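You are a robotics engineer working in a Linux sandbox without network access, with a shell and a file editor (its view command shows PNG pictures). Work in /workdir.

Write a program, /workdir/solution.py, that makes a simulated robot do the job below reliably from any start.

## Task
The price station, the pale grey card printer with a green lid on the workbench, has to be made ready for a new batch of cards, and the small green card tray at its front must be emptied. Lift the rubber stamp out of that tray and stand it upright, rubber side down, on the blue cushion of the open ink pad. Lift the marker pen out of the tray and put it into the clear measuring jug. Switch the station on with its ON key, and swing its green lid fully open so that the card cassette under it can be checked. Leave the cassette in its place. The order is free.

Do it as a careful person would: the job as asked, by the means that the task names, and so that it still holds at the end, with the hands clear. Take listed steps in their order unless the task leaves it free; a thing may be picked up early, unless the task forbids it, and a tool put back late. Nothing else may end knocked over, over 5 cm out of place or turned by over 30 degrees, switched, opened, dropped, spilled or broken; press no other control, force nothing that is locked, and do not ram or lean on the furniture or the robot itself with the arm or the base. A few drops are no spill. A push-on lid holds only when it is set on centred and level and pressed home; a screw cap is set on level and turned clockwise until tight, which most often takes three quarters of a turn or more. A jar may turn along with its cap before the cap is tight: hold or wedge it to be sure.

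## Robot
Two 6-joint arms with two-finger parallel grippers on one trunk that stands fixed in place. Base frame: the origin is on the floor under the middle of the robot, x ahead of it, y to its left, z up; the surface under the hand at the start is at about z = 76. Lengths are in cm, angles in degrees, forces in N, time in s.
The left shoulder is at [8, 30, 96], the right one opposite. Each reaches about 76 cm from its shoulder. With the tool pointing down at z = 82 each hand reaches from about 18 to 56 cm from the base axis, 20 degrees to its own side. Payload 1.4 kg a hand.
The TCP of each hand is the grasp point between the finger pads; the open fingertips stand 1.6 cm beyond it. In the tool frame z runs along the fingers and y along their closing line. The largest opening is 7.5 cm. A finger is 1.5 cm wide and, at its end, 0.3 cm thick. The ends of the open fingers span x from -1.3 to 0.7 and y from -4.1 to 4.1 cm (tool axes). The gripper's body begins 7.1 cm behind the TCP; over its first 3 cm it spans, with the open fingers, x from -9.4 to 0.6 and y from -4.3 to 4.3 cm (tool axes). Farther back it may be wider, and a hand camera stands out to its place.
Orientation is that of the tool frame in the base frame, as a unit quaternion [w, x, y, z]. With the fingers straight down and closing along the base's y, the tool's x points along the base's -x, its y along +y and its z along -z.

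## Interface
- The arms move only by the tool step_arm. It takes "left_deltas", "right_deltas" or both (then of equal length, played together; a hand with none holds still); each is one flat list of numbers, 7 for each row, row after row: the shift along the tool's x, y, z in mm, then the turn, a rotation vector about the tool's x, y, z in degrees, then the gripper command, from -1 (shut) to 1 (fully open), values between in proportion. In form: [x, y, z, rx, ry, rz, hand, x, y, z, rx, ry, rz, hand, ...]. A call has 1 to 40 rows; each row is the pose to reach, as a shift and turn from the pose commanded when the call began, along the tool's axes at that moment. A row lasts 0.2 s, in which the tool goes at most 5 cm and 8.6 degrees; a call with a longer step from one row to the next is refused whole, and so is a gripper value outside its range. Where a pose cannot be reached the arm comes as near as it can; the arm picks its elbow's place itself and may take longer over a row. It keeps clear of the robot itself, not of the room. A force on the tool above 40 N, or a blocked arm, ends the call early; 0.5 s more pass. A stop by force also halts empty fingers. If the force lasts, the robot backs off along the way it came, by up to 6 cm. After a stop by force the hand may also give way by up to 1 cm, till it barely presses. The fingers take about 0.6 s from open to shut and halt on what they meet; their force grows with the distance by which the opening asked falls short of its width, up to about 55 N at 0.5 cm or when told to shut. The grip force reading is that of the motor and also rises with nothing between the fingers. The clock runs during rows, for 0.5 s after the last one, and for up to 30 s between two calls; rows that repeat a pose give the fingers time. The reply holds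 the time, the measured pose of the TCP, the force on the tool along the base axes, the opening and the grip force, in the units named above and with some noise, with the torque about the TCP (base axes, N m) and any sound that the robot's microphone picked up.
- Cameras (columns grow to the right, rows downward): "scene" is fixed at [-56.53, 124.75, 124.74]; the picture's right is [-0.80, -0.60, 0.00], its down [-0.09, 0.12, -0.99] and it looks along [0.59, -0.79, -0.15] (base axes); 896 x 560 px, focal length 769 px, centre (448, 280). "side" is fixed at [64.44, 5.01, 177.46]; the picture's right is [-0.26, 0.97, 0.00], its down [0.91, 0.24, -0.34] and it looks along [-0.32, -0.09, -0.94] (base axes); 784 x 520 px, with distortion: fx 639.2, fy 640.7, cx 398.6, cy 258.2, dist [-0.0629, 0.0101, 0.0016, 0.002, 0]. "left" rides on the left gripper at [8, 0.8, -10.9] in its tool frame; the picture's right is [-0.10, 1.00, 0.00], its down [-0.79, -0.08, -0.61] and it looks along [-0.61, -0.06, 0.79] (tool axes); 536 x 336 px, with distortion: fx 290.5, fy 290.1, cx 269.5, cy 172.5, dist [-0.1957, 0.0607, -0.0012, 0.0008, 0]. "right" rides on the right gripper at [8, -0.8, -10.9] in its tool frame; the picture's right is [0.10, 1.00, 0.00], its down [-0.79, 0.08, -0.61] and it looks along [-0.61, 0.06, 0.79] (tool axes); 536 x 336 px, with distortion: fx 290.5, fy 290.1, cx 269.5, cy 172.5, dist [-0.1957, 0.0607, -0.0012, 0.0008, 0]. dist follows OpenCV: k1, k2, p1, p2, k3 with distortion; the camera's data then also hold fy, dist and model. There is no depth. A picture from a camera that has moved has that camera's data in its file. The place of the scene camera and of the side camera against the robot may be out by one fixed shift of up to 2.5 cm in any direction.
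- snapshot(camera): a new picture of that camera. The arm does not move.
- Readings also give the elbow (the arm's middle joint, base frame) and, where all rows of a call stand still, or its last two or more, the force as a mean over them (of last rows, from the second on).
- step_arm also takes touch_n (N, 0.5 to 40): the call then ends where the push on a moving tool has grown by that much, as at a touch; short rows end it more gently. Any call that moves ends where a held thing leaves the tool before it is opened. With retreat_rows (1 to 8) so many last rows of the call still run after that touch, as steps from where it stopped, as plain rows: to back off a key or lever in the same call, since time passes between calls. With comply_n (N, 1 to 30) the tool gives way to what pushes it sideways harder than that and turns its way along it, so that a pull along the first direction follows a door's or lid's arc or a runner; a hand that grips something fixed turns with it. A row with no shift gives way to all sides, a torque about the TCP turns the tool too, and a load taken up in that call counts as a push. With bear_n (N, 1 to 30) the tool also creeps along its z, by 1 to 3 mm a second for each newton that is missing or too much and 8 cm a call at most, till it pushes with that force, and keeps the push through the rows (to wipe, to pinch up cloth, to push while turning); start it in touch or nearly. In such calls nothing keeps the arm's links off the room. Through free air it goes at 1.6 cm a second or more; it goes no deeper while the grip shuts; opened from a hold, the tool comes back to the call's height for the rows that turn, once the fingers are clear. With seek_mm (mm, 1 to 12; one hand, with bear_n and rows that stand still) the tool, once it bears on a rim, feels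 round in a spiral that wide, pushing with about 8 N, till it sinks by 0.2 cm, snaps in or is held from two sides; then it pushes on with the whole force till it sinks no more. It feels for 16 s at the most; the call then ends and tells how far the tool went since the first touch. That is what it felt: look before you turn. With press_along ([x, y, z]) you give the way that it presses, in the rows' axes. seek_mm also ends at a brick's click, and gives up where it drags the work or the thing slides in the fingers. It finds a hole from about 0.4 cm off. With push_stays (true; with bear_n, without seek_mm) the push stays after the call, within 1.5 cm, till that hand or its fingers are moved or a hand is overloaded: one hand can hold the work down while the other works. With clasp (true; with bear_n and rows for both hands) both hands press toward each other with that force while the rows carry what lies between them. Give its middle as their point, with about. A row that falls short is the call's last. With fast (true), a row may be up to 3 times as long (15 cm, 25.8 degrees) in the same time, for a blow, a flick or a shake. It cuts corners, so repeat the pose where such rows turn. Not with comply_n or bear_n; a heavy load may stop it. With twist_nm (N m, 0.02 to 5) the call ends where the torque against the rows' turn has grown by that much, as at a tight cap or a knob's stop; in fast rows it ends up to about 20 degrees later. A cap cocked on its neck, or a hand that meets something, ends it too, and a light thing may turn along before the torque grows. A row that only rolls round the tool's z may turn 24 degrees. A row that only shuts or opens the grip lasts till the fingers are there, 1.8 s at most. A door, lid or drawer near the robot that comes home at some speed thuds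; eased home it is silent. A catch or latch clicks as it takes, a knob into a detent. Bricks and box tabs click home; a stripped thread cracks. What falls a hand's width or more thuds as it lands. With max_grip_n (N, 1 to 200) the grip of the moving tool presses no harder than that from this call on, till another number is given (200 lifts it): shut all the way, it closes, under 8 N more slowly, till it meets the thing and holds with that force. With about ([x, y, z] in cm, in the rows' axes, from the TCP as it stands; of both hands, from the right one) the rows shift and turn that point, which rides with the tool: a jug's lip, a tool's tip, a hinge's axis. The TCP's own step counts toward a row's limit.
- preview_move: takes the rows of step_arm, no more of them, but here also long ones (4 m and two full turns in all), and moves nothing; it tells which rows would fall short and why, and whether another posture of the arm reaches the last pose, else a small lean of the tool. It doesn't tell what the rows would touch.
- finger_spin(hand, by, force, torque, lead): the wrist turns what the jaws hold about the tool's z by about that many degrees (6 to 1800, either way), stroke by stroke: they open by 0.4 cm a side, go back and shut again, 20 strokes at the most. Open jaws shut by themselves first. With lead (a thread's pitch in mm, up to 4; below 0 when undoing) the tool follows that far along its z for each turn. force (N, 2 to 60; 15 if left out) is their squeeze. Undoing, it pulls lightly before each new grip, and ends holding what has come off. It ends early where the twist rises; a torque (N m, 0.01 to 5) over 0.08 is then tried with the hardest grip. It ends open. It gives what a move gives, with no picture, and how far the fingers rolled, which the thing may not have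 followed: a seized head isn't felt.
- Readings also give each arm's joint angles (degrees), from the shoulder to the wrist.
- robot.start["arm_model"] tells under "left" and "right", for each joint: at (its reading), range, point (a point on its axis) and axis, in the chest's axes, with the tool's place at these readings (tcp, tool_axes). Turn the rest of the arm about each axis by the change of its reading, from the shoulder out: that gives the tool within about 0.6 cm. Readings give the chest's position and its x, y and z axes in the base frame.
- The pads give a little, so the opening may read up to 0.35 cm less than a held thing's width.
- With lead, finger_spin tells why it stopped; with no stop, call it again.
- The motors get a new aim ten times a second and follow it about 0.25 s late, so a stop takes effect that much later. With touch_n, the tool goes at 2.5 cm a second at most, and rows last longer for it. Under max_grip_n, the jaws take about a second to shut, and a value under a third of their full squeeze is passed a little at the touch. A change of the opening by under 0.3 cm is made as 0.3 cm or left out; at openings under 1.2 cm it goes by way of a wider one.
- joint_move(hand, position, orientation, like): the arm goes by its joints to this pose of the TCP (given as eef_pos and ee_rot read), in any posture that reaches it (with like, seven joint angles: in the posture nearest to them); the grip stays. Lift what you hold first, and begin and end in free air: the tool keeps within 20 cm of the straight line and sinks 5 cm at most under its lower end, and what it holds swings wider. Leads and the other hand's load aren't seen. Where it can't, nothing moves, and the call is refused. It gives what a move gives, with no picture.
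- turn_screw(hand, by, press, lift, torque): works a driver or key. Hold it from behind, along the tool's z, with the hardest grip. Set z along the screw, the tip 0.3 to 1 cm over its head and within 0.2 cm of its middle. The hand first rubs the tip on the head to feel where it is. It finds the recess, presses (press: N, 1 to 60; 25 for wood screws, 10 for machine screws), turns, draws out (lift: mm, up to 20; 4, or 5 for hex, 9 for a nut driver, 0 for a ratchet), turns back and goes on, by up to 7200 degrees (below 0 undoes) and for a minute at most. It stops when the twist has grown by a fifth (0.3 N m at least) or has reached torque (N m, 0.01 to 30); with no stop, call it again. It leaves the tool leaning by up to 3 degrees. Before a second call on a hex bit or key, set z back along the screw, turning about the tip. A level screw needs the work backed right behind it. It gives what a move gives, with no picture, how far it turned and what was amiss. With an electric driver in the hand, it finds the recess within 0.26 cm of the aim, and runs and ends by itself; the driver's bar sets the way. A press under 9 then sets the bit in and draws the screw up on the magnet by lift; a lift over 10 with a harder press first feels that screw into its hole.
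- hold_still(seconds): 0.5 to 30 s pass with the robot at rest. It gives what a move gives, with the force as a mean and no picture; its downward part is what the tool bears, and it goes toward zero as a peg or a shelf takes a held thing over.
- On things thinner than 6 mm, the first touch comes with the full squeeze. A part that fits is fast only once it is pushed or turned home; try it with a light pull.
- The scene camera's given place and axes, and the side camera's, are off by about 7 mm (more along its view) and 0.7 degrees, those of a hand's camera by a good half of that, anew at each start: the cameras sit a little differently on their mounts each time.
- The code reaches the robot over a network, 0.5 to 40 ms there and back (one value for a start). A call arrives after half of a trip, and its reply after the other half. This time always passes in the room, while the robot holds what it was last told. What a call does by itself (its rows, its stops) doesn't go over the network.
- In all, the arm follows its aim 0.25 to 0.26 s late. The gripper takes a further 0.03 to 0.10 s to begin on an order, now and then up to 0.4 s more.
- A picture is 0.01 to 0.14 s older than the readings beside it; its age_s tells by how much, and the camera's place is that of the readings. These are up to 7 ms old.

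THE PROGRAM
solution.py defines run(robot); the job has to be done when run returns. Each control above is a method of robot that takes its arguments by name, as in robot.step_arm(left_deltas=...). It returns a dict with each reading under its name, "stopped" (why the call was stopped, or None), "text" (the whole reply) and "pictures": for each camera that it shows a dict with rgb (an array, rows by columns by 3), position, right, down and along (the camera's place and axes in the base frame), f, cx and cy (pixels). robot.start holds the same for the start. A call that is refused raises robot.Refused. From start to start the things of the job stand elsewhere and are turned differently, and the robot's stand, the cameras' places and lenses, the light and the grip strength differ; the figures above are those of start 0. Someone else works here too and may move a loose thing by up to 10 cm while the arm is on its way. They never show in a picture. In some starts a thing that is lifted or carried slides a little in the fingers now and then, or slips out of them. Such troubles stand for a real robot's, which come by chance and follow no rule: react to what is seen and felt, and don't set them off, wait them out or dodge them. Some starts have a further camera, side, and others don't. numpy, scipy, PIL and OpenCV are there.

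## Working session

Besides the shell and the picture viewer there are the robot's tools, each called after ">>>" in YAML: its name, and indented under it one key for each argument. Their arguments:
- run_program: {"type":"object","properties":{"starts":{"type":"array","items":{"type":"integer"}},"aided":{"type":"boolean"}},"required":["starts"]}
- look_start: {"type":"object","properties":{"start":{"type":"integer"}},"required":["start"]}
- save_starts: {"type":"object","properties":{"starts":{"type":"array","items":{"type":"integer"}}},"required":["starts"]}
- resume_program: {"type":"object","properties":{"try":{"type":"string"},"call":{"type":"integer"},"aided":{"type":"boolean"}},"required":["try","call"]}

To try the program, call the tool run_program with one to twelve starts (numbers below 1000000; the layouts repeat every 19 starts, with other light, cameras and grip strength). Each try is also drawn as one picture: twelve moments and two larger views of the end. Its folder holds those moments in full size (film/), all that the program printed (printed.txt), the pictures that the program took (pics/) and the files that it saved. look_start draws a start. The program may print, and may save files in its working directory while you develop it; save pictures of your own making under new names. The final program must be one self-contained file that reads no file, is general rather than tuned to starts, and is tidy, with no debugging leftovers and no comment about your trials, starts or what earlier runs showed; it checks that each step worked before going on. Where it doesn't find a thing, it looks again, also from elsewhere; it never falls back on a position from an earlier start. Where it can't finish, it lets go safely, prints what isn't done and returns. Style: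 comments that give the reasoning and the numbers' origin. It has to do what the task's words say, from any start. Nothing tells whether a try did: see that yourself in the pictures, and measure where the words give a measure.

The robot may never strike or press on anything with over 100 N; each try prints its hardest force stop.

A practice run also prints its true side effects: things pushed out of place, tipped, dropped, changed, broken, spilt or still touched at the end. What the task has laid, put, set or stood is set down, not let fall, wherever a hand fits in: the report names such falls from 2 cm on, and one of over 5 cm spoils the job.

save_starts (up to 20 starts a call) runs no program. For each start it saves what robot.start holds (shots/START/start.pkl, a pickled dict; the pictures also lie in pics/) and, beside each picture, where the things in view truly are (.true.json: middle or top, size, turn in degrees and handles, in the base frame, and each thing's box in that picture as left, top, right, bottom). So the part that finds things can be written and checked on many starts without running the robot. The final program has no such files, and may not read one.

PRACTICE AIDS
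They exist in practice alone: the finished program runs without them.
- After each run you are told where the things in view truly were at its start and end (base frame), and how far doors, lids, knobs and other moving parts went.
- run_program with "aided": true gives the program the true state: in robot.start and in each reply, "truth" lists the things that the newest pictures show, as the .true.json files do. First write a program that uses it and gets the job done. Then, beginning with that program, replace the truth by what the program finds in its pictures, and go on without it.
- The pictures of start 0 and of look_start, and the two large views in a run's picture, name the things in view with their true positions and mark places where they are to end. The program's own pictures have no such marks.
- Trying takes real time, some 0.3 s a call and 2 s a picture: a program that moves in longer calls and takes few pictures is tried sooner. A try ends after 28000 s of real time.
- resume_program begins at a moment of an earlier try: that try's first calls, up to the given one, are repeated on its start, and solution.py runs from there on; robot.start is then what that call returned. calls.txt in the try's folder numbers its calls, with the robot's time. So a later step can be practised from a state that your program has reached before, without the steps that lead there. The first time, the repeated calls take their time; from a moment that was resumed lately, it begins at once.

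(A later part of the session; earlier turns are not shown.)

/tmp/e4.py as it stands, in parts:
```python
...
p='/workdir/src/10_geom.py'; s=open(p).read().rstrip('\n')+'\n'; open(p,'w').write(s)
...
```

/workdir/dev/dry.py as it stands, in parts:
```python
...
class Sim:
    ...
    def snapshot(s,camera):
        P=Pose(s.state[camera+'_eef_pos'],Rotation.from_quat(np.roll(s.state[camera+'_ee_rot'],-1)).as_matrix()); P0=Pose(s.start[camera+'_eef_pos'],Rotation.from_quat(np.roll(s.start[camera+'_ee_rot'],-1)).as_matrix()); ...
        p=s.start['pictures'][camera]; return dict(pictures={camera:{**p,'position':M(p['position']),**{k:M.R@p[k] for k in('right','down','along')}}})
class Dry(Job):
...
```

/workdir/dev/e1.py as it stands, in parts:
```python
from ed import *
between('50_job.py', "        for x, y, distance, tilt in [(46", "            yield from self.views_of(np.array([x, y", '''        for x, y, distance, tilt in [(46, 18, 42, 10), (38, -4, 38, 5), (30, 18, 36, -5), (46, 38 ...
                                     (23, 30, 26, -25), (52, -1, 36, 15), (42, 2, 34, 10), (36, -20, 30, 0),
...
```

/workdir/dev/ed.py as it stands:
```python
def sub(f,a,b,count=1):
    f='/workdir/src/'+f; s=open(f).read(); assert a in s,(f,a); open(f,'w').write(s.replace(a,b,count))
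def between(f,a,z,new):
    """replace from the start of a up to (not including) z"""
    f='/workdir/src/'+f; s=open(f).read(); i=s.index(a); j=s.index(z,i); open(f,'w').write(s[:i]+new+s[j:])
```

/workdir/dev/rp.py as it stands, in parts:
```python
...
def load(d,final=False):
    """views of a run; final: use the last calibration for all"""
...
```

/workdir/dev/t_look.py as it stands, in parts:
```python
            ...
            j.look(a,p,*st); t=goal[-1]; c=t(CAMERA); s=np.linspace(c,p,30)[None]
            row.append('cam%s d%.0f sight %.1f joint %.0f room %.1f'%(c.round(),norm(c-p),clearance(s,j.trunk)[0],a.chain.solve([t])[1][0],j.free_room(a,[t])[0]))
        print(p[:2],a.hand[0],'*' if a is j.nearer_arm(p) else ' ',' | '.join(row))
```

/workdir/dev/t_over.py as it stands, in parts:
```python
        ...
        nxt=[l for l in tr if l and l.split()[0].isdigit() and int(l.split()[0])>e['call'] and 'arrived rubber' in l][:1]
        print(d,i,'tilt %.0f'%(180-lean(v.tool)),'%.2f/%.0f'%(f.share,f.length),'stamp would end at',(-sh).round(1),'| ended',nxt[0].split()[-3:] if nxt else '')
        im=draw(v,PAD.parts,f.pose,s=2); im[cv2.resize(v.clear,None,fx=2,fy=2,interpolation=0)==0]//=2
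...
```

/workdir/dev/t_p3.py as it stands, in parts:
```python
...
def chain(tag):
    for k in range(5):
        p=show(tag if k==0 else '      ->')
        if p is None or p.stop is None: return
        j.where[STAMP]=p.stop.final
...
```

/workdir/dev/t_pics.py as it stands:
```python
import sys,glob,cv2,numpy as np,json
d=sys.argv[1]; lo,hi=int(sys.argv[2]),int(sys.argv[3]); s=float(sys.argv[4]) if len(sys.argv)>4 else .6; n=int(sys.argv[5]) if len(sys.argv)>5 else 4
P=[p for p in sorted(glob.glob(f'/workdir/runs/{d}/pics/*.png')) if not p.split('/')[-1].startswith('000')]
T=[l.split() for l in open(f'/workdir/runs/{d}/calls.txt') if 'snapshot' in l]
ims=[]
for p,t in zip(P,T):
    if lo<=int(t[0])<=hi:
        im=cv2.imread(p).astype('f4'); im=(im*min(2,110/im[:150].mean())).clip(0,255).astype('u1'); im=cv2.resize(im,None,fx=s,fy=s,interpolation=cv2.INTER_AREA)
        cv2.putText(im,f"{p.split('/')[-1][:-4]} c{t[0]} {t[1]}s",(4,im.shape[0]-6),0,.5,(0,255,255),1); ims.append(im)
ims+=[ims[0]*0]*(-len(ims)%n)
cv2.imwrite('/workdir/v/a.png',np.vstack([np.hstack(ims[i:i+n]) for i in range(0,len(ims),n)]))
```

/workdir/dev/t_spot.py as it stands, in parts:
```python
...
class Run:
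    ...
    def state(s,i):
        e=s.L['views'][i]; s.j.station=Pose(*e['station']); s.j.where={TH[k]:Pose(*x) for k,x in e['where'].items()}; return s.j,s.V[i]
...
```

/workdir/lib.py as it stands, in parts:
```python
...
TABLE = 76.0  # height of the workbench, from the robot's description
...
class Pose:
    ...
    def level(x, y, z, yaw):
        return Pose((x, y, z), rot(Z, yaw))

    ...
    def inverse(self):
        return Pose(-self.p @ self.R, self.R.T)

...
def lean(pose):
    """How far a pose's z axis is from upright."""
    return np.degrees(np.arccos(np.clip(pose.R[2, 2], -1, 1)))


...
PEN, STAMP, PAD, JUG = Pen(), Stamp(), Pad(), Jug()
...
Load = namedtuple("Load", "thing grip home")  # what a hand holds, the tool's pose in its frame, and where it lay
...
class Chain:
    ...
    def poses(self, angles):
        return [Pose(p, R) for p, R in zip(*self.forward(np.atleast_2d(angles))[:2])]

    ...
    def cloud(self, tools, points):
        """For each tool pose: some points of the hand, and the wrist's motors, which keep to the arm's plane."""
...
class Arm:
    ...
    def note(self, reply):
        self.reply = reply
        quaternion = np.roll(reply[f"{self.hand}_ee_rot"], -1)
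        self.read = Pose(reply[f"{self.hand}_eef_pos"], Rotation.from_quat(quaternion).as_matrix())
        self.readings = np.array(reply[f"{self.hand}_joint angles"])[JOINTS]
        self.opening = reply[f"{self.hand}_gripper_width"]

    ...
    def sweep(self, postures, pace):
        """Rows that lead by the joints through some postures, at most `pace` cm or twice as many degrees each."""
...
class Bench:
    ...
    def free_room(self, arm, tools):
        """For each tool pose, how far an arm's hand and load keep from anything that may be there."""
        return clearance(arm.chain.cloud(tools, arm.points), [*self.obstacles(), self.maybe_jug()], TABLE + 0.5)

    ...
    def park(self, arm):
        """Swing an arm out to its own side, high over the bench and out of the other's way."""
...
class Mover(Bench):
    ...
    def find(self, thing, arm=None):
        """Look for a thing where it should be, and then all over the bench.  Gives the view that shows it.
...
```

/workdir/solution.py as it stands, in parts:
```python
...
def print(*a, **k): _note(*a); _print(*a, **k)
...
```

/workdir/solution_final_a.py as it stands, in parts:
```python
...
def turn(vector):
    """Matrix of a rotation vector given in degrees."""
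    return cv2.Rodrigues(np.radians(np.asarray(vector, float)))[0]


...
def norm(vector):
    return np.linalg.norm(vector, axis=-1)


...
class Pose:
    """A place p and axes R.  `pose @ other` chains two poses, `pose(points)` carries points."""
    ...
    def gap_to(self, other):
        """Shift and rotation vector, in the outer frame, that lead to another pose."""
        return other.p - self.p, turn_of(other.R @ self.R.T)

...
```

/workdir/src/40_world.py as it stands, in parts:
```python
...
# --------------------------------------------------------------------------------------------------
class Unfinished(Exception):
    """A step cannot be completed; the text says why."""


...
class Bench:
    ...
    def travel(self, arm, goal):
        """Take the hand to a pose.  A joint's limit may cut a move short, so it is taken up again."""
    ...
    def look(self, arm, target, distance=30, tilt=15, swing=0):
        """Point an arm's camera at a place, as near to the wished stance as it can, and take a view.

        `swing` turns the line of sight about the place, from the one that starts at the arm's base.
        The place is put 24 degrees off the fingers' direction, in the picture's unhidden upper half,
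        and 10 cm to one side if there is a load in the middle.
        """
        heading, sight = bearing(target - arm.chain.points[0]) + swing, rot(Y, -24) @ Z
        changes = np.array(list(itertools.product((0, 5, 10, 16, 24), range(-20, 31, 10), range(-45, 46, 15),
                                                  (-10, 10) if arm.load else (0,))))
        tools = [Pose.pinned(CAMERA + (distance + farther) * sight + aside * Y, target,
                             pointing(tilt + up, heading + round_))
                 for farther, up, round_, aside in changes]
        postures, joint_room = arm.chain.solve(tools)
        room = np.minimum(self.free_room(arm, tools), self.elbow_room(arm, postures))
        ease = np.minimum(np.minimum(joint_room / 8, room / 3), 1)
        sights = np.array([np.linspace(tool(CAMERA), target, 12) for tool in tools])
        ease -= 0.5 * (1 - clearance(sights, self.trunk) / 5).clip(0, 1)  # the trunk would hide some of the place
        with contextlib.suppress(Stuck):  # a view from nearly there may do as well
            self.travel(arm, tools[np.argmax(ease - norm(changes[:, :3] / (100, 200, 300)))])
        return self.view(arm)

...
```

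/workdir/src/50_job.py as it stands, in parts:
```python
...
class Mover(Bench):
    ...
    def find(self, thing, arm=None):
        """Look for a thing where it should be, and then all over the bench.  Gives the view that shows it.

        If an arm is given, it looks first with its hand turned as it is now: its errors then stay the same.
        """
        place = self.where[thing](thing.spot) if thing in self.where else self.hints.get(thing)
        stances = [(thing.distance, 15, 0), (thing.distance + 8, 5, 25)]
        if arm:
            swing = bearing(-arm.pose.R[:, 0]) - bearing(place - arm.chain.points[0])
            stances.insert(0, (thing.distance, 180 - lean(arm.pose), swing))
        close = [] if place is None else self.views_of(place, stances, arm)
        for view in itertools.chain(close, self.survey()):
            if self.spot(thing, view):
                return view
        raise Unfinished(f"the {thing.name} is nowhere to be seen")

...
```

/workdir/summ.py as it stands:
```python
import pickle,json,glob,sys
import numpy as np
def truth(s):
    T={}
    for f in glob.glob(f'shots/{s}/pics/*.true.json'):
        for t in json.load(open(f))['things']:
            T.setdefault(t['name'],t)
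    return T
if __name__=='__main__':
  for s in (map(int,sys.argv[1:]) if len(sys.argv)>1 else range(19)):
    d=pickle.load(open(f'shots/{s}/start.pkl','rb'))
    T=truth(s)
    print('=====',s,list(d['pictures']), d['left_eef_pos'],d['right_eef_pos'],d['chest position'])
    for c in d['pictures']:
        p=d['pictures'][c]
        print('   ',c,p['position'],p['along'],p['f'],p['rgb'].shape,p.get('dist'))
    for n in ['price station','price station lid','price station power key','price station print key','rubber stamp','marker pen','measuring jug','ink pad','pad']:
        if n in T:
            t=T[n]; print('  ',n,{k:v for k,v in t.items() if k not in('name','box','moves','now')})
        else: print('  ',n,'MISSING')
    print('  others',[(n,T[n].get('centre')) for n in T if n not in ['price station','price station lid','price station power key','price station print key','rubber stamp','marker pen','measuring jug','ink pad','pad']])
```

>>> run_program:
  starts: [1004]
  aided: true

```text
start 1004: the program ran to its end; ended at 394 s after 208 calls; force stops 0; side effects: none; picture: runs/031_start1004/film.png
truly, at the start (base frame, cm): rubber stamp middle [49.0, -14.5, 82.3], turned 0.0 degrees; pad top [34.8, 22.6, 77.4], turned 176.0 degrees; marker pen middle [46.0, -8.8, 79.3], turned 0.0 degrees; measuring jug middle [54.7, 22.6, 83.2], turned -167.0 degrees; price station power key middle [55.2, -6.0, 88.6], slid to -0.0 (shut 0.0, open 0.2); price station lid middle [62.0, -12.0, 89.7], turned to -0.0 degrees (shut 0.0, open 92.0); ink pad middle [34.6, 19.0, 76.8], turned 176.0 degrees; price station print key middle [55.2, -18.0, 88.6], slid to -0.0 (shut 0.0, open 0.2); sponge middle [52.0, 43.0, 77.6]; price station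 middle [59.3, -11.9, 85.2], turned -90.0 degrees; returns card middle [55.0, 55.0, 76.0], turned -5.0 degrees; price station plug middle [77.8, -27.5, 84.8], turned -90.0 degrees; price station cord middle [75.7, -23.1, 77.5]; kitchen scale tare button middle [50.4, 65.5, 77.9], slid to -0.0 (shut 0.0, open 0.2); cleaning cloth middle [78.9, 15.6, 76.1], its own corners [[66.4, 28.7, 76.1], [65.5, 5.0, 76.3], [89.8, 3.6, 76.1], [90.7, 27.3, 76.2]], 100% lying open
truly, at the end (base frame, cm): rubber stamp middle [34.3, 22.7, 81.3], turned 2.0 degrees; pad top [34.8, 22.6, 77.4], turned 176.0 degrees; marker pen middle [56.1, 22.5, 81.9], turned 142.0 degrees; measuring jug middle [54.7, 22.6, 83.2], turned -167.0 degrees; price station power key middle [55.2, -6.0, 88.6], slid to -0.0 (shut 0.0, open 0.2); price station lid middle [67.0, -12.0, 94.5], turned to 92.0 degrees (shut 0.0, open 92.0); kitchen scale tare button middle [50.4, 65.5, 77.9], slid to -0.0 (shut 0.0, open 0.2); sponge middle [52.0, 43.0, 77.6]; returns card middle [55.0, 55.0, 76.0], turned -5.0 degrees; ink pad middle [34.6, 19.0, 76.8], turned 176.0 degrees
truly, parts that move: price station power key slides from 0 (shut) to 2 (open) mm: -0 at the start, -0 to -0 on the way, -0 at the end; price station lid turns from 0 (shut) to 92 (open) degrees: -0 at the start, -0 to 92 on the way, 92 at the end; price station print key slides from 0 (shut) to 2 (open) mm: -0 at the start, -0 to -0 on the way, -0 at the end; kitchen scale tare button slides from 0 (shut) to 2 (open) mm: -0 at the start, -0 to -0 on the way, -0 at the end
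Done: the pen is in the jug, the stamp is on the ink pad, the station is on and its lid is open.
presses 1
calls 208 views 35 real s 372 cpu 31
```

```bash
cd /workdir; cat > dev/peek.py <<'E'
import cv2
def run(robot):
    s = robot.start
    for k in ('right_eef_pos', 'right_ee_rot', 'right_ft_force', 'right_gripper_width', 'right_joint angles', 'left_eef_pos'): print(k, s[k])
    r = robot.snapshot(camera='scene')
    r = robot.snapshot(camera='side')
    r = robot.snapshot(camera='right')
E
cp dev/peek.py solution.py
```

```text
(no output)
```

>>> resume_program:
  try: "030_start1004"
  call: 234
  aided: true

```text
start 1004: the program ran to its end; ended at 479 s after 3 calls; force stops 0; side effects: stamp is still touched; picture: runs/032_start1004/film.png
truly, at the start (base frame, cm): rubber stamp middle [49.0, -14.5, 82.3], turned 0.0 degrees; pad top [34.8, 22.6, 77.4], turned 176.0 degrees; marker pen middle [46.0, -8.8, 79.3], turned 0.0 degrees; measuring jug middle [54.7, 22.6, 83.2], turned -167.0 degrees; price station power key middle [55.2, -6.0, 88.6], slid to -0.0 (shut 0.0, open 0.2); price station lid middle [62.0, -12.0, 89.7], turned to -0.0 degrees (shut 0.0, open 92.0); ink pad middle [34.6, 19.0, 76.8], turned 176.0 degrees; price station print key middle [55.2, -18.0, 88.6], slid to -0.0 (shut 0.0, open 0.2); sponge middle [52.0, 43.0, 77.6]; price station middle [59.3, -11.9, 85.2], turned -90.0 degrees; returns card middle [55.0, 55.0, 76.0], turned -5.0 degrees; price station plug middle [77.8, -27.5, 84.8], turned -90.0 degrees; price station cord middle [75.7, -23.1, 77.5]; kitchen scale tare button middle [50.4, 65.5, 77.9], slid to -0.0 (shut 0.0, open 0.2); cleaning cloth middle [78.9, 15.6, 76.1], its own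 corners [[66.4, 28.7, 76.1], [65.5, 5.0, 76.3], [89.8, 3.6, 76.1], [90.7, 27.3, 76.2]], 100% lying open
truly, at the end (base frame, cm): rubber stamp middle [35.5, 21.1, 81.7], turned 170.0 degrees; pad top [34.6, 18.4, 77.4], turned 168.0 degrees; marker pen middle [56.6, 22.8, 81.9], turned 122.0 degrees; measuring jug middle [54.7, 22.6, 83.2], turned -167.0 degrees; price station power key middle [55.2, -6.0, 88.6], slid to -0.0 (shut 0.0, open 0.2); price station lid middle [62.0, -12.0, 89.7], turned to -0.0 degrees (shut 0.0, open 92.0); ink pad middle [33.9, 14.9, 76.8], turned 168.0 degrees; sponge middle [52.0, 43.0, 77.6]; kitchen scale tare button middle [50.4, 65.5, 77.9], slid to -0.0 (shut 0.0, open 0.2); returns card middle [55.0, 55.0, 76.0], turned -5.0 degrees; price station middle [59.3, -11.9, 85.2], turned -90.0 degrees; price station print key middle [55.2, -18.0, 88.6], slid to -0.0 (shut 0.0, open 0.2); cleaning cloth middle [78.9, 15.6, 76.1], its own corners [[66.4, 28.7, 76.1], [65.5, 5.0, 76.3], [89.8, 3.6, 76.1], [90.7, 27.3, 76.2]], 100% lying open
truly, parts that move: price station power key slides from 0 (shut) to 2 (open) mm: -0 at the start, -0 to -0 on the way, -0 at the end; price station lid turns from 0 (shut) to 92 (open) degrees: -0 at the start, -0 to -0 on the way, -0 at the end; price station print key slides from 0 (shut) to 2 (open) mm: -0 at the start, -0 to -0 on the way, -0 at the end; kitchen scale tare button slides from 0 (shut) to 2 (open) mm: -0 at the start, -0 to -0 on the way, -0 at the end
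right_eef_pos [35.41, 20.82, 83.77]
right_ee_rot [0.594, 0.087, 0.798, -0.047]
right_ft_force [-1.8, -1.4, 3.1]
right_gripper_width 3.07
right_joint angles [74.3, 84.6, 0.0, 15.9, 63.6, 162.5, 75.0]
left_eef_pos [22.2, 53.8, 102.68]
```

>>> resume_program:
  try: "030_start1004"
  call: 224
  aided: true

```text
start 1004: the program ran to its end; ended at 466 s after 3 calls; force stops 0; side effects: stamp is still touched; picture: runs/033_start1004/film.png
truly, at the start (base frame, cm): rubber stamp middle [49.0, -14.5, 82.3], turned 0.0 degrees; pad top [34.8, 22.6, 77.4], turned 176.0 degrees; marker pen middle [46.0, -8.8, 79.3], turned 0.0 degrees; measuring jug middle [54.7, 22.6, 83.2], turned -167.0 degrees; price station power key middle [55.2, -6.0, 88.6], slid to -0.0 (shut 0.0, open 0.2); price station lid middle [62.0, -12.0, 89.7], turned to -0.0 degrees (shut 0.0, open 92.0); ink pad middle [34.6, 19.0, 76.8], turned 176.0 degrees; price station print key middle [55.2, -18.0, 88.6], slid to -0.0 (shut 0.0, open 0.2); sponge middle [52.0, 43.0, 77.6]; price station middle [59.3, -11.9, 85.2], turned -90.0 degrees; returns card middle [55.0, 55.0, 76.0], turned -5.0 degrees; price station plug middle [77.8, -27.5, 84.8], turned -90.0 degrees; price station cord middle [75.7, -23.1, 77.5]; kitchen scale tare button middle [50.4, 65.5, 77.9], slid to -0.0 (shut 0.0, open 0.2); cleaning cloth middle [78.9, 15.6, 76.1], its own corners [[66.4, 28.7, 76.1], [65.5, 5.0, 76.3], [89.8, 3.6, 76.1], [90.7, 27.3, 76.2]], 100% lying open
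truly, at the end (base frame, cm): rubber stamp middle [31.2, 8.4, 81.2], turned -144.0 degrees; pad top [34.7, 18.7, 77.4], turned 168.0 degrees; marker pen middle [56.6, 22.8, 81.9], turned 122.0 degrees; measuring jug middle [54.7, 22.6, 83.2], turned -167.0 degrees; price station power key middle [55.2, -6.0, 88.6], slid to -0.0 (shut 0.0, open 0.2); price station lid middle [62.0, -12.0, 89.7], turned to -0.0 degrees (shut 0.0, open 92.0); ink pad middle [33.9, 15.1, 76.8], turned 168.0 degrees; price station print key middle [55.2, -18.0, 88.6], slid to -0.0 (shut 0.0, open 0.2); price station middle [59.3, -11.9, 85.2], turned -90.0 degrees; kitchen scale tare button middle [50.4, 65.5, 77.9], slid to -0.0 (shut 0.0, open 0.2); sponge middle [52.0, 43.0, 77.6]; returns card middle [55.0, 55.0, 76.0], turned -5.0 degrees
truly, parts that move: price station power key slides from 0 (shut) to 2 (open) mm: -0 at the start, -0 to -0 on the way, -0 at the end; price station lid turns from 0 (shut) to 92 (open) degrees: -0 at the start, -0 to -0 on the way, -0 at the end; price station print key slides from 0 (shut) to 2 (open) mm: -0 at the start, -0 to -0 on the way, -0 at the end; kitchen scale tare button slides from 0 (shut) to 2 (open) mm: -0 at the start, -0 to -0 on the way, -0 at the end
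right_eef_pos [31.47, 8.44, 83.35]
right_ee_rot [0.448, -0.268, 0.838, 0.16]
right_ft_force [1.7, 4.6, 0.6]
right_gripper_width 3.07
right_joint angles [62.4, 25.3, 0.0, 128.9, -28.4, 110.7, 16.2]
left_eef_pos [22.17, 53.77, 102.65]
```

>>> resume_program:
  try: "030_start1004"
  call: 227
  aided: true

```text
start 1004: the program ran to its end; ended at 471 s after 3 calls; force stops 0; side effects: stamp is still touched; picture: runs/034_start1004/film.png
truly, at the start (base frame, cm): rubber stamp middle [49.0, -14.5, 82.3], turned 0.0 degrees; pad top [34.8, 22.6, 77.4], turned 176.0 degrees; marker pen middle [46.0, -8.8, 79.3], turned 0.0 degrees; measuring jug middle [54.7, 22.6, 83.2], turned -167.0 degrees; price station power key middle [55.2, -6.0, 88.6], slid to -0.0 (shut 0.0, open 0.2); price station lid middle [62.0, -12.0, 89.7], turned to -0.0 degrees (shut 0.0, open 92.0); ink pad middle [34.6, 19.0, 76.8], turned 176.0 degrees; price station print key middle [55.2, -18.0, 88.6], slid to -0.0 (shut 0.0, open 0.2); sponge middle [52.0, 43.0, 77.6]; price station middle [59.3, -11.9, 85.2], turned -90.0 degrees; returns card middle [55.0, 55.0, 76.0], turned -5.0 degrees; price station plug middle [77.8, -27.5, 84.8], turned -90.0 degrees; price station cord middle [75.7, -23.1, 77.5]; kitchen scale tare button middle [50.4, 65.5, 77.9], slid to -0.0 (shut 0.0, open 0.2); cleaning cloth middle [78.9, 15.6, 76.1], its own corners [[66.4, 28.7, 76.1], [65.5, 5.0, 76.3], [89.8, 3.6, 76.1], [90.7, 27.3, 76.2]], 100% lying open
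truly, at the end (base frame, cm): rubber stamp middle [34.3, 21.7, 82.3], turned 179.0 degrees; pad top [34.6, 18.4, 77.4], turned 168.0 degrees; marker pen middle [56.6, 22.8, 81.9], turned 122.0 degrees; measuring jug middle [54.7, 22.6, 83.2], turned -167.0 degrees; price station power key middle [55.2, -6.0, 88.6], slid to -0.0 (shut 0.0, open 0.2); price station lid middle [62.0, -12.0, 89.7], turned to -0.0 degrees (shut 0.0, open 92.0); ink pad middle [33.9, 14.9, 76.8], turned 168.0 degrees; sponge middle [52.0, 43.0, 77.6]; kitchen scale tare button middle [50.4, 65.5, 77.9], slid to -0.0 (shut 0.0, open 0.2); returns card middle [55.0, 55.0, 76.0], turned -5.0 degrees
truly, parts that move: price station power key slides from 0 (shut) to 2 (open) mm: -0 at the start, -0 to -0 on the way, -0 at the end; price station lid turns from 0 (shut) to 92 (open) degrees: -0 at the start, -0 to -0 on the way, -0 at the end; price station print key slides from 0 (shut) to 2 (open) mm: -0 at the start, -0 to -0 on the way, -0 at the end; kitchen scale tare button slides from 0 (shut) to 2 (open) mm: -0 at the start, -0 to -0 on the way, -0 at the end
right_eef_pos [34.06, 21.7, 84.54]
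right_ee_rot [0.581, -0.002, 0.814, -0.029]
right_ft_force [0.3, -5.0, 1.0]
right_gripper_width 3.07
right_joint angles [75.3, 66.1, 0.0, 52.2, 30.5, 157.8, 53.8]
left_eef_pos [22.17, 53.78, 102.65]
```

>>> resume_program:
  try: "030_start1004"
  call: 221
  aided: true

```text
start 1004: the program ran to its end; ended at 461 s after 3 calls; force stops 0; side effects: stamp is still touched; picture: runs/035_start1004/film.png
truly, at the start (base frame, cm): rubber stamp middle [49.0, -14.5, 82.3], turned 0.0 degrees; pad top [34.8, 22.6, 77.4], turned 176.0 degrees; marker pen middle [46.0, -8.8, 79.3], turned 0.0 degrees; measuring jug middle [54.7, 22.6, 83.2], turned -167.0 degrees; price station power key middle [55.2, -6.0, 88.6], slid to -0.0 (shut 0.0, open 0.2); price station lid middle [62.0, -12.0, 89.7], turned to -0.0 degrees (shut 0.0, open 92.0); ink pad middle [34.6, 19.0, 76.8], turned 176.0 degrees; price station print key middle [55.2, -18.0, 88.6], slid to -0.0 (shut 0.0, open 0.2); sponge middle [52.0, 43.0, 77.6]; price station middle [59.3, -11.9, 85.2], turned -90.0 degrees; returns card middle [55.0, 55.0, 76.0], turned -5.0 degrees; price station plug middle [77.8, -27.5, 84.8], turned -90.0 degrees; price station cord middle [75.7, -23.1, 77.5]; kitchen scale tare button middle [50.4, 65.5, 77.9], slid to -0.0 (shut 0.0, open 0.2); cleaning cloth middle [78.9, 15.6, 76.1], its own corners [[66.4, 28.7, 76.1], [65.5, 5.0, 76.3], [89.8, 3.6, 76.1], [90.7, 27.3, 76.2]], 100% lying open
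truly, at the end (base frame, cm): rubber stamp middle [34.9, 23.4, 85.9], turned 178.0 degrees; pad top [34.8, 22.6, 77.4], turned 176.0 degrees; marker pen middle [56.6, 22.8, 81.9], turned 122.0 degrees; measuring jug middle [54.7, 22.6, 83.2], turned -167.0 degrees; price station power key middle [55.2, -6.0, 88.6], slid to -0.0 (shut 0.0, open 0.2); price station lid middle [62.0, -12.0, 89.7], turned to -0.0 degrees (shut 0.0, open 92.0); ink pad middle [34.6, 19.0, 76.8], turned 176.0 degrees; sponge middle [52.0, 43.0, 77.6]; returns card middle [55.0, 55.0, 76.0], turned -5.0 degrees; kitchen scale tare button middle [50.4, 65.5, 77.9], slid to -0.0 (shut 0.0, open 0.2)
truly, parts that move: price station power key slides from 0 (shut) to 2 (open) mm: -0 at the start, -0 to -0 on the way, -0 at the end; price station lid turns from 0 (shut) to 92 (open) degrees: -0 at the start, -0 to -0 on the way, -0 at the end; price station print key slides from 0 (shut) to 2 (open) mm: -0 at the start, -0 to -0 on the way, -0 at the end; kitchen scale tare button slides from 0 (shut) to 2 (open) mm: -0 at the start, -0 to -0 on the way, -0 at the end
right_eef_pos [34.75, 23.2, 88.14]
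right_ee_rot [0.595, 0.023, 0.803, 0.0]
right_ft_force [0.3, 1.4, 1.8]
right_gripper_width 3.07
right_joint angles [75.2, 65.3, 0.0, 47.3, 30.6, 158.7, 53.0]
left_eef_pos [22.17, 53.76, 102.64]
```

```bash
cd /workdir; sed -n 207,225p runs/030_start1004/calls.txt; ls runs/033_start1004 runs/033_start1004/pics
```

```text
207 428.4 s step_arm
208 429.3 s step_arm
209 437.3 s step_arm
210 438.3 s hold_still
211 438.4 s snapshot
212 440.4 s step_arm
213 441.3 s step_arm
214 442.5 s step_arm
215 443.4 s step_arm
216 446.2 s step_arm
217 447.9 s step_arm
218 456.7 s step_arm
219 459.4 s step_arm
220 460.4 s hold_still
221 460.5 s snapshot
222 464.9 s step_arm
223 465.9 s hold_still
224 466.0 s snapshot
225 469.9 s step_arm
runs/033_start1004:
calls.txt
film
film.png
pics
printed.txt
solution.py

runs/033_start1004/pics:
264_right.json
264_right.png
265_scene.json
265_scene.png
266_side.json
266_side.png
267_right.json
267_right.png
```

```bash
cd /workdir; cp solution_final_a.py solution.py; cd dev; cat > t_stray.py <<'E'
from rp import *
E=[]
for d in sorted(glob.glob('/workdir/runs/02[6789]_start*')):
    try: L=pickle.load(open(d+'/log.pkl','rb'))
    except Exception: continue
    P=lambda r,h: Pose(r[h+'_eef_pos'],Rotation.from_quat(np.roll(r[h+'_ee_rot'],-1)).as_matrix())
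    prev=L['start']
    for n,k,kw,r in L['calls']:
        for h in('left','right'):
            if h+'_deltas' in kw and not r['stopped'] and 'out of reach' not in r['text']:
                rows=np.array(kw[h+'_deltas']).reshape(-1,7); q=rows[-1]
                if len(rows)>=8 and len(rows)<40 and norm(q[:3])>80:
                    want=P(prev,h)@Pose(q[:3]/10,turn(q[3:6])); got=P(r,h); w=r[h+'_gripper_width']
                    E.append((*(got.p-want.p),want.p[2]-P(prev,h).p[2],want.p[2],1.3<w<3.3,norm(q[:3])/10,norm(want.gap_to(got)[1]),int(d.split('start')[1]),n))
        prev=r
E=np.array(E); print(len(E))
for nm,m in (('all',E[:,5]>=0),('load',E[:,5]==1),('low<92',E[:,4]<92)):
    print(nm,m.sum(),'dz pct',np.percentile(E[m,2],[0,1,5,25,50,75,95,99,100]),'dxy',np.percentile(norm(E[m,:2]),[50,95,99,100]),'rot',np.percentile(E[m,7],[50,95,100]))
print(E[np.argsort(E[:,2])[:12]])
E
python3 t_stray.py; sed -n 1,200p dry.py
```

```text
1368
all 1368 dz pct [-1.45 -1.01 -0.54 -0.13  0.08  0.36  0.94  1.34  1.59] dxy [0.29 0.69 1.12 1.6 ] rot [0.74 1.55 3.21]
load 106 dz pct [-1.45 -1.28 -1.02 -0.04  0.44  1.05  1.41  1.53  1.59] dxy [0.27 0.53 0.67 0.73] rot [1.12 1.87 2.21]
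low<92 279 dz pct [-1.45 -1.22 -0.7   0.16  0.45  0.78  1.29  1.45  1.59] dxy [0.29 0.58 0.71 0.73] rot [0.86 1.72 2.21]
[[ -0.05  -0.02  -1.45  -1.42  85.5    1.    13.39   1.31  28.   155.  ]
 [  0.04   0.35  -1.31  16.93 108.75   0.    16.98   1.21  31.   115.  ]
 [ -0.07  -0.35  -1.28  -2.73  86.65   1.    11.55   2.21   8.   164.  ]
 [ -0.4    0.17  -1.25  -3.25  86.82   0.    47.4    1.36  33.   160.  ]
 [  0.15  -0.25  -1.22   0.25  95.75   0.     8.85   1.85  24.   203.  ]
 [  0.08  -0.22  -1.22   0.29  96.17   0.     8.83   1.47  24.   228.  ]
 [  0.2   -0.26  -1.21   0.2   95.92   0.     8.89   1.44   5.   259.  ]
 [  0.37  -0.23  -1.21   0.75  87.47   1.    12.52   1.81  16.   141.  ]
 [ -0.03   0.02  -1.08   4.42 104.48   1.    20.74   1.71  37.    98.  ]
 [ -0.13  -0.08  -1.07   1.5   89.33   1.    11.77   1.52  18.   155.  ]
 [  0.37  -0.12  -1.06   0.02  96.61   0.     9.03   1.33  17.   229.  ]
 [  0.28  -0.2   -1.05   0.41  95.97   0.     8.83   1.65  20.   251.  ]]
# kinematic dry run of the whole job with true poses; monitors clearances
from rp import *
from summ import truth
import os; os.chdir('/workdir')
class Sim:
    class Refused(Exception): pass
    def __init__(s,n,seed):
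        s.start=pickle.load(open(f'/workdir/shots/{n}/start.pkl','rb')); s.state=dict(s.start,stopped=None,text=''); s.ch={h:Chain(s.start,h) for h in('left','right')}; s.calls=0
        T=truth(n); b=Fake(); s.S=b.station=Pose(np.r_[np.array(T['price station lid']['centre'][:2])-[6.8,0],76])
        s.true={t:truth_pose(b,T,k) for k,t in dict(pen=PEN,stamp=STAMP,pad=PAD,jug=JUG).items()}
        c=T['ink pad']; s.case=s.true[PAD].inverse@Pose.level(*c['centre'],c['yaw']); s.low={}; s.phase=''; s.held={}; s.short=0
        if seed:
            g=np.random.default_rng(seed*100+n)
            for t in (JUG,PAD):
                for _ in range(200):
                    d=np.r_[g.uniform(-8,8,2),0]; old=s.true[t]; s.true[t]=new=old.moved(d,(0,0,g.uniform(-180,180)))
                    jug,case=s.true[JUG],s.true[PAD]@s.case; cp=case(np.array(list(itertools.product((-5.6,0,5.6),(-7.2,0,7.2),(0,)))))
                    jp=jug(np.vstack([lathe((1,6.3)),[(10,0,1)]])); st=block(s.S,-10,18,-9.5,9.5,-9,30)
                    if norm(d)<10 and st(jp).min()>0.5 and st(cp).min()>0.5 and norm((cp[:,None]-jp)[...,:2]).min()>3 and cp[:,0].min()>s.S.p[0]-38 and jug.p[0]<66: break
                    s.true[t]=old
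    def watch(s,h,P,q):
        w=s.state[h+'_gripper_width']; pts=hand_points(w)
        if h in s.held: t,g=s.held[h]; s.true[t]=P@g.inverse; pts=np.vstack([pts,g.inverse(t.corners)]) if 'lower' not in s.phase and 'take' not in s.phase else pts
        c=s.ch[h].cloud([P],pts)[0]; fore=s.ch[h].skeletons(q)[0][:5]; J=s.true[JUG]; S=s.S
        obs=dict(jug=tube(J.p,5.2,6.3,90.5),handle=block(J,5.5,10,-1,1,2,13.5),case=block(s.true[PAD]@s.case,-5.6,5.6,-7.2,7.2,-2,.8))
        if s.phase not in('raise_lid','press_key'): obs.update(body=block(S,-2.4,18,-9.2,9.2,0,12.8),disp=block(S,12,18,-9.2,9.2,0,18.6))
        for t in (PEN,STAMP):
            if t.name not in s.phase and not(h in s.held and s.held[h][0] is t): obs.update({t.name[-3:]+str(i):o for i,o in enumerate(t.obstacles(s.true[t]))})
        for k,o in obs.items():
            d=min(o(c).min(),o(fore).min()-3)
            if d<s.low.get(k,(2,))[0] and not(k=="body" and h in s.held and d>0): s.low[k]=(d,s.phase[:7]+h[0]+'@%.0f,%.0f,%.0f#%d'%(*S.inverse(P.p),o(c).argmin() if o(c).min()<=d else -1))
    def step_arm(s,**kw):
        s.calls+=1; h='left' if 'left_deltas' in kw else 'right'
        rows=np.array(kw[h+'_deltas']).reshape(-1,7); assert len(rows)<=40
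        d=np.diff(np.vstack([np.zeros(7),rows]),axis=0); assert norm(d[:,:3]).max()<50,d
        Rs=[np.eye(3)]+[turn(r) for r in rows[:,3:6]]; assert max(norm(turn_of(a.T@b)) for a,b in zip(Rs,Rs[1:]))<8.6
        p0=Pose(s.state[h+'_eef_pos'],Rotation.from_quat(np.roll(s.state[h+'_ee_rot'],-1)).as_matrix()); Ps=[p0@Pose(r[:3]/10,turn(r[3:6])) for r in rows]
        Q,m=s.ch[h].solve(Ps); s.short+=(m<-10.5).any()
        for P,q in zip(Ps,Q): s.watch(h,P,q)
        p=s.ch[h].poses(Q[-1])[0]; w=(rows[-1,6]+1)*3.75
        if w<1 and h not in s.held and 'take' in s.phase: t=PEN if 'pen' in s.phase else STAMP; s.held[h]=(t,s.true[t].inverse@p)
        if w>4: s.held.pop(h,None)
        if h in s.held: w=s.held[h][0].width
        s.state=dict(s.state); s.state.update({h+'_eef_pos':p.p,h+'_ee_rot':np.roll(Rotation.from_matrix(p.R).as_quat(),1),h+'_joint angles':np.insert(Q[-1],2,0),h+'_gripper_width':w})
        return s.state
    def hold_still(s,seconds): return s.state
    def snapshot(s,camera):
        P=Pose(s.state[camera+'_eef_pos'],Rotation.from_quat(np.roll(s.state[camera+'_ee_rot'],-1)).as_matrix()); P0=Pose(s.start[camera+'_eef_pos'],Rotation.from_quat(np.roll(s.start[camera+'_ee_rot'],-1)).as_matrix()); M=P@P0.inverse
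        p=s.start['pictures'][camera]; return dict(pictures={camera:{**p,'position':M(p['position']),**{k:M.R@p[k] for k in('right','down','along')}}})
class Dry(Job):
    def sight_station(j,arm,view): return j.sim.S
    def adjust(j,s):
        j.station=j.sim.S; g=np.random.default_rng(int(j.sim.true[JUG].p[0]*1000))
        for a in j.arms: a.chain.allow_for(g.normal(0,1,6)*(1,2,2,3,1.5,3))
    def note_station(j,v): pass
    def check_load(j,a): pass
    def spot(j,t,v):
        ok=v.shows(j.sim.true[t](t.points)).mean()>(.3 if t is PEN else .5) and norm(j.sim.true[t].p-v.camera.p)<2*t.distance
        if ok: j.where[t]=t.plain(j.sim.true[t]) if t is not JUG else Pose(j.sim.true[t].p)
        j.looks+=1; return ok
    def switched_on(j): j.over_key(); return j.presses>0
    def lid_is_open(j): next(j.views_of(j.station((5,0,15)),[(30,25,0)])); return j.lid_angle>0
    def clutter(j):
        K=j.station.p; list(itertools.islice(j.survey(),1,3))
        ob=[block(j.sim.true[PAD]@j.sim.case,-5.5,5.5,-7.2,7.2,-9,99),block(Pose(K),-99,-34,-99,99,-9,99),block(Pose(K),-99,99,-99,-16,-9,99),block(Pose(K),-9,3,50,60,-9,99)]
        return lambda P:np.hypot(np.min([o(P) for o in ob],0).clip(0),(P[...,2]-TABLE-3).clip(0))
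    def plan(j,t,g):
        p=Job.plan(j,t,g); j.log.append(f'{t.name[-3:]}{p.arm.hand[0]}{p.worth:.2f}'+(f'>{p.stop.final.p[0]:.0f},{p.stop.final.p[1]:.0f}' if p.stop else '')); return p
    def lower(j,arm,goal):
        if goal.cost>.12: j.log.append(f'c{goal.cost:.2f}')
        Job.lower(j,arm,goal)
def phased(name):
    f=getattr(Dry,name)
    def g(j,*a):
        old=j.sim.phase; j.sim.phase=name+(a[0].name if name=='take' else a[0].load.thing.name if name=='lower' else '')
        try: return f(j,*a)
        finally: j.sim.phase=old
    setattr(Dry,name,g)
for n in('take','lower','raise_lid','press_key'): phased(n)
_t=Dry.travel
def trav(j,arm,goal):
    old=j.sim.phase; j.sim.phase='go' if old not in('raise_lid',) else 'golid'
    try: _t(j,arm,goal)
    finally: j.sim.phase=old
Dry.travel=trav
Arm.calibrate_camera=lambda a,p:None
def one(a):
    n,seed=a; t=time.process_time(); r=Sim(n,seed); j=Dry(r); j.sim=r; j.log=[]; j.looks=0
    lib.print=lambda *a: j.log.append(a[0][15:])
    J,P=r.true[JUG].p,r.true[PAD].p; und=j.work(); j.leave()
    return f"{n}/{seed} J{J[0]:.0f},{J[1]:.0f} P{P[0]:.0f},{P[1]:.0f} {' '.join(j.log[:8])} L{j.looks} {'SHORT%d'%r.short if r.short else ''} {und or ''} | "+' '.join(f'{k} {d:.1f} {ph}' for k,(d,ph) in r.low.items() if d<(0.3 if k=='case' else 1.1))+f' {time.process_time()-t:.0f}s'
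if __name__=='__main__':
    from multiprocessing import Pool
    jobs=[(n,int(s)) for s in sys.argv[1].split(',') for n in (map(int,sys.argv[2:]) if sys.argv[2:] else range(19))]
    with Pool(2) as p:
        for l in p.imap(one,jobs): print(l,flush=True)
```

```bash
cd /workdir/dev; cat > t_knock.py <<'E'
from dry import *
r=Sim(16,0); j=Dry(r); j.sim=r; j.log=[]; j.looks=0; j.station=r.S
def setup(h,p,q,ang,w):
    r.state=dict(r.state); r.state.update({h+'_eef_pos':p,h+'_ee_rot':q,h+'_joint angles':ang,h+'_gripper_width':w}); getattr(j,h).note(r.state)
j.park(j.left)
setup('right',[34.75,23.2,88.14],[0.595,0.023,0.803,0.0],[75.2,65.3,0,47.3,30.6,158.7,53.0],3.07)
a=j.right; st=Pose.level(34.9,23.4,82.0,178); a.load=Load(STAMP,st.inverse@a.pose,st); r.held['right']=(STAMP,a.load.grip); a.grip=-1
j.where={PAD:r.true[PAD],JUG:Pose(r.true[JUG].p)}
f=a.follow
def follow(postures,pace=1,**k):
    Q=a.sweep(postures,1.5); P=a.chain.poses(Q); room=j.free_room(a,P)
    print('path'); 
    for p,x in zip(P,room): print('  ',p.p,'tilt %.0f'%(180-lean(p)),'room %.1f'%x,'lowest %.1f'%(a.chain.cloud([p],a.points)[0][:,2].min()-TABLE))
    f(postures,pace,**k)
a.follow=follow
v=j.find(PAD,a); print(j.looks)
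E
python3 t_knock.py
```

```text
path
   [34.77 23.23 88.18] tilt 73 room 4.0 lowest 5.0
   [34.78 23.29 89.42] tilt 73 room 4.0 lowest 6.2
   [34.78 23.31 90.66] tilt 73 room 4.0 lowest 7.5
   [34.77 23.28 91.9 ] tilt 73 room 4.0 lowest 8.7
   [34.75 23.2  93.14] tilt 73 room 3.9 lowest 10.0
   [35.05 22.92 92.43] tilt 71 room 4.1 lowest 9.7
   [35.3  22.56 91.74] tilt 69 room 4.2 lowest 9.4
   [35.51 22.14 91.06] tilt 68 room 4.2 lowest 9.0
   [35.67 21.65 90.4 ] tilt 66 room 4.2 lowest 8.3
   [35.78 21.09 89.75] tilt 64 room 4.2 lowest 7.6
   [35.85 20.47 89.13] tilt 63 room 4.1 lowest 6.9
   [35.86 19.78 88.52] tilt 62 room 4.1 lowest 6.2
   [35.82 19.04 87.93] tilt 60 room 4.0 lowest 5.6
   [35.72 18.23 87.36] tilt 59 room 3.4 lowest 5.0
   [35.57 17.36 86.82] tilt 58 room 2.8 lowest 4.4
   [35.36 16.44 86.29] tilt 57 room 2.3 lowest 3.8
   [35.1  15.47 85.8 ] tilt 56 room 2.3 lowest 3.3
   [34.78 14.45 85.33] tilt 55 room 2.3 lowest 2.8
   [34.39 13.38 84.88] tilt 55 room 1.9 lowest 2.4
   [33.95 12.27 84.46] tilt 54 room 1.4 lowest 1.9
   [33.45 11.12 84.07] tilt 54 room 1.0 lowest 1.5
   [32.89  9.93 83.71] tilt 53 room 0.7 lowest 1.2
   [32.26  8.71 83.37] tilt 53 room 0.4 lowest 0.9
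   [31.58  7.46 83.07] tilt 53 room 0.1 lowest 0.6
1
```

```bash
cd /workdir/dev; python3 - <<'E'
from ed import sub
sub('50_job.py','''        If an arm is given, it looks first with its hand turned as it is now: its errors then stay the same.
        """''','''        If an arm is given, it looks first with its hand turned as it is now: its errors then stay the same.
        But with more than 40 degrees of tilt, the line of sight, and the hand with it, would graze the bench.
        """''')
sub('50_job.py','(thing.distance, 180 - lean(arm.pose), swing)','(thing.distance, min(180 - lean(arm.pose), 40), swing)')
sub('40_world.py','''        with contextlib.suppress(Stuck):  # a view from nearly there may do as well
            self.travel(arm, tools[np.argmax(ease - norm(changes[:, :3] / (100, 200, 300)))])
''','''        choice = np.argmax(ease - norm(changes[:, :3] / (100, 200, 300)))
        if room[choice] > STRAY:  # or else the view is taken from where the hand is
            with contextlib.suppress(Stuck):  # and one from nearly there may do as well
                self.travel(arm, tools[choice])
''')
sub('40_world.py','''class Unfinished(Exception):''','''STRAY = 1.5  # how far the soft arm may end from its aim after a long move


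class Unfinished(Exception):''')
E
cd ..; cp solution.py /tmp/keep.py; ./build.sh; cp /tmp/keep.py solution.py; cd dev; python3 t_knock.py | tail -22; python3 t_pics.py 030_start1008 60 135 .6 5; cat ../runs/030_start1008/printed.txt
```

```text
   [34.19 21.77 92.34] tilt 62 room 3.2 lowest 10.1
   [33.96 21.4  92.22] tilt 59 room 3.4 lowest 9.9
   [33.7  21.   92.11] tilt 57 room 3.7 lowest 9.7
   [33.4  20.57 92.02] tilt 54 room 4.1 lowest 9.6
   [33.07 20.12 91.95] tilt 52 room 4.6 lowest 9.5
   [32.7  19.65 91.91] tilt 49 room 4.6 lowest 9.4
   [32.3  19.15 91.9 ] tilt 47 room 4.6 lowest 9.3
   [31.86 18.64 91.91] tilt 44 room 4.9 lowest 9.3
   [31.4  18.11 91.96] tilt 41 room 5.3 lowest 9.4
   [30.9  17.57 92.03] tilt 39 room 5.8 lowest 9.5
   [30.38 17.01 92.15] tilt 36 room 6.4 lowest 9.6
   [29.84 16.45 92.29] tilt 33 room 7.2 lowest 9.8
   [29.26 15.87 92.48] tilt 31 room 8.0 lowest 10.0
   [28.67 15.29 92.7 ] tilt 28 room 8.2 lowest 10.3
   [28.06 14.71 92.96] tilt 25 room 7.8 lowest 10.7
   [27.42 14.13 93.26] tilt 23 room 7.5 lowest 11.1
   [26.78 13.54 93.6 ] tilt 20 room 7.4 lowest 11.5
   [26.83 13.65 92.36] tilt 20 room 6.6 lowest 10.3
   [26.84 13.69 91.11] tilt 20 room 6.0 lowest 9.0
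   [26.83 13.65 89.86] tilt 20 room 5.5 lowest 7.8
   [26.78 13.54 88.6 ] tilt 20 room 5.3 lowest 6.5
1
Looking again: the left arm was stopped: stopped in row 4 (left hand): the held thing left the tool; the commanded pose is now the measured one.
Done: the pen is in the jug, the stamp is on the ink pad, the station is on and its lid is open.
```

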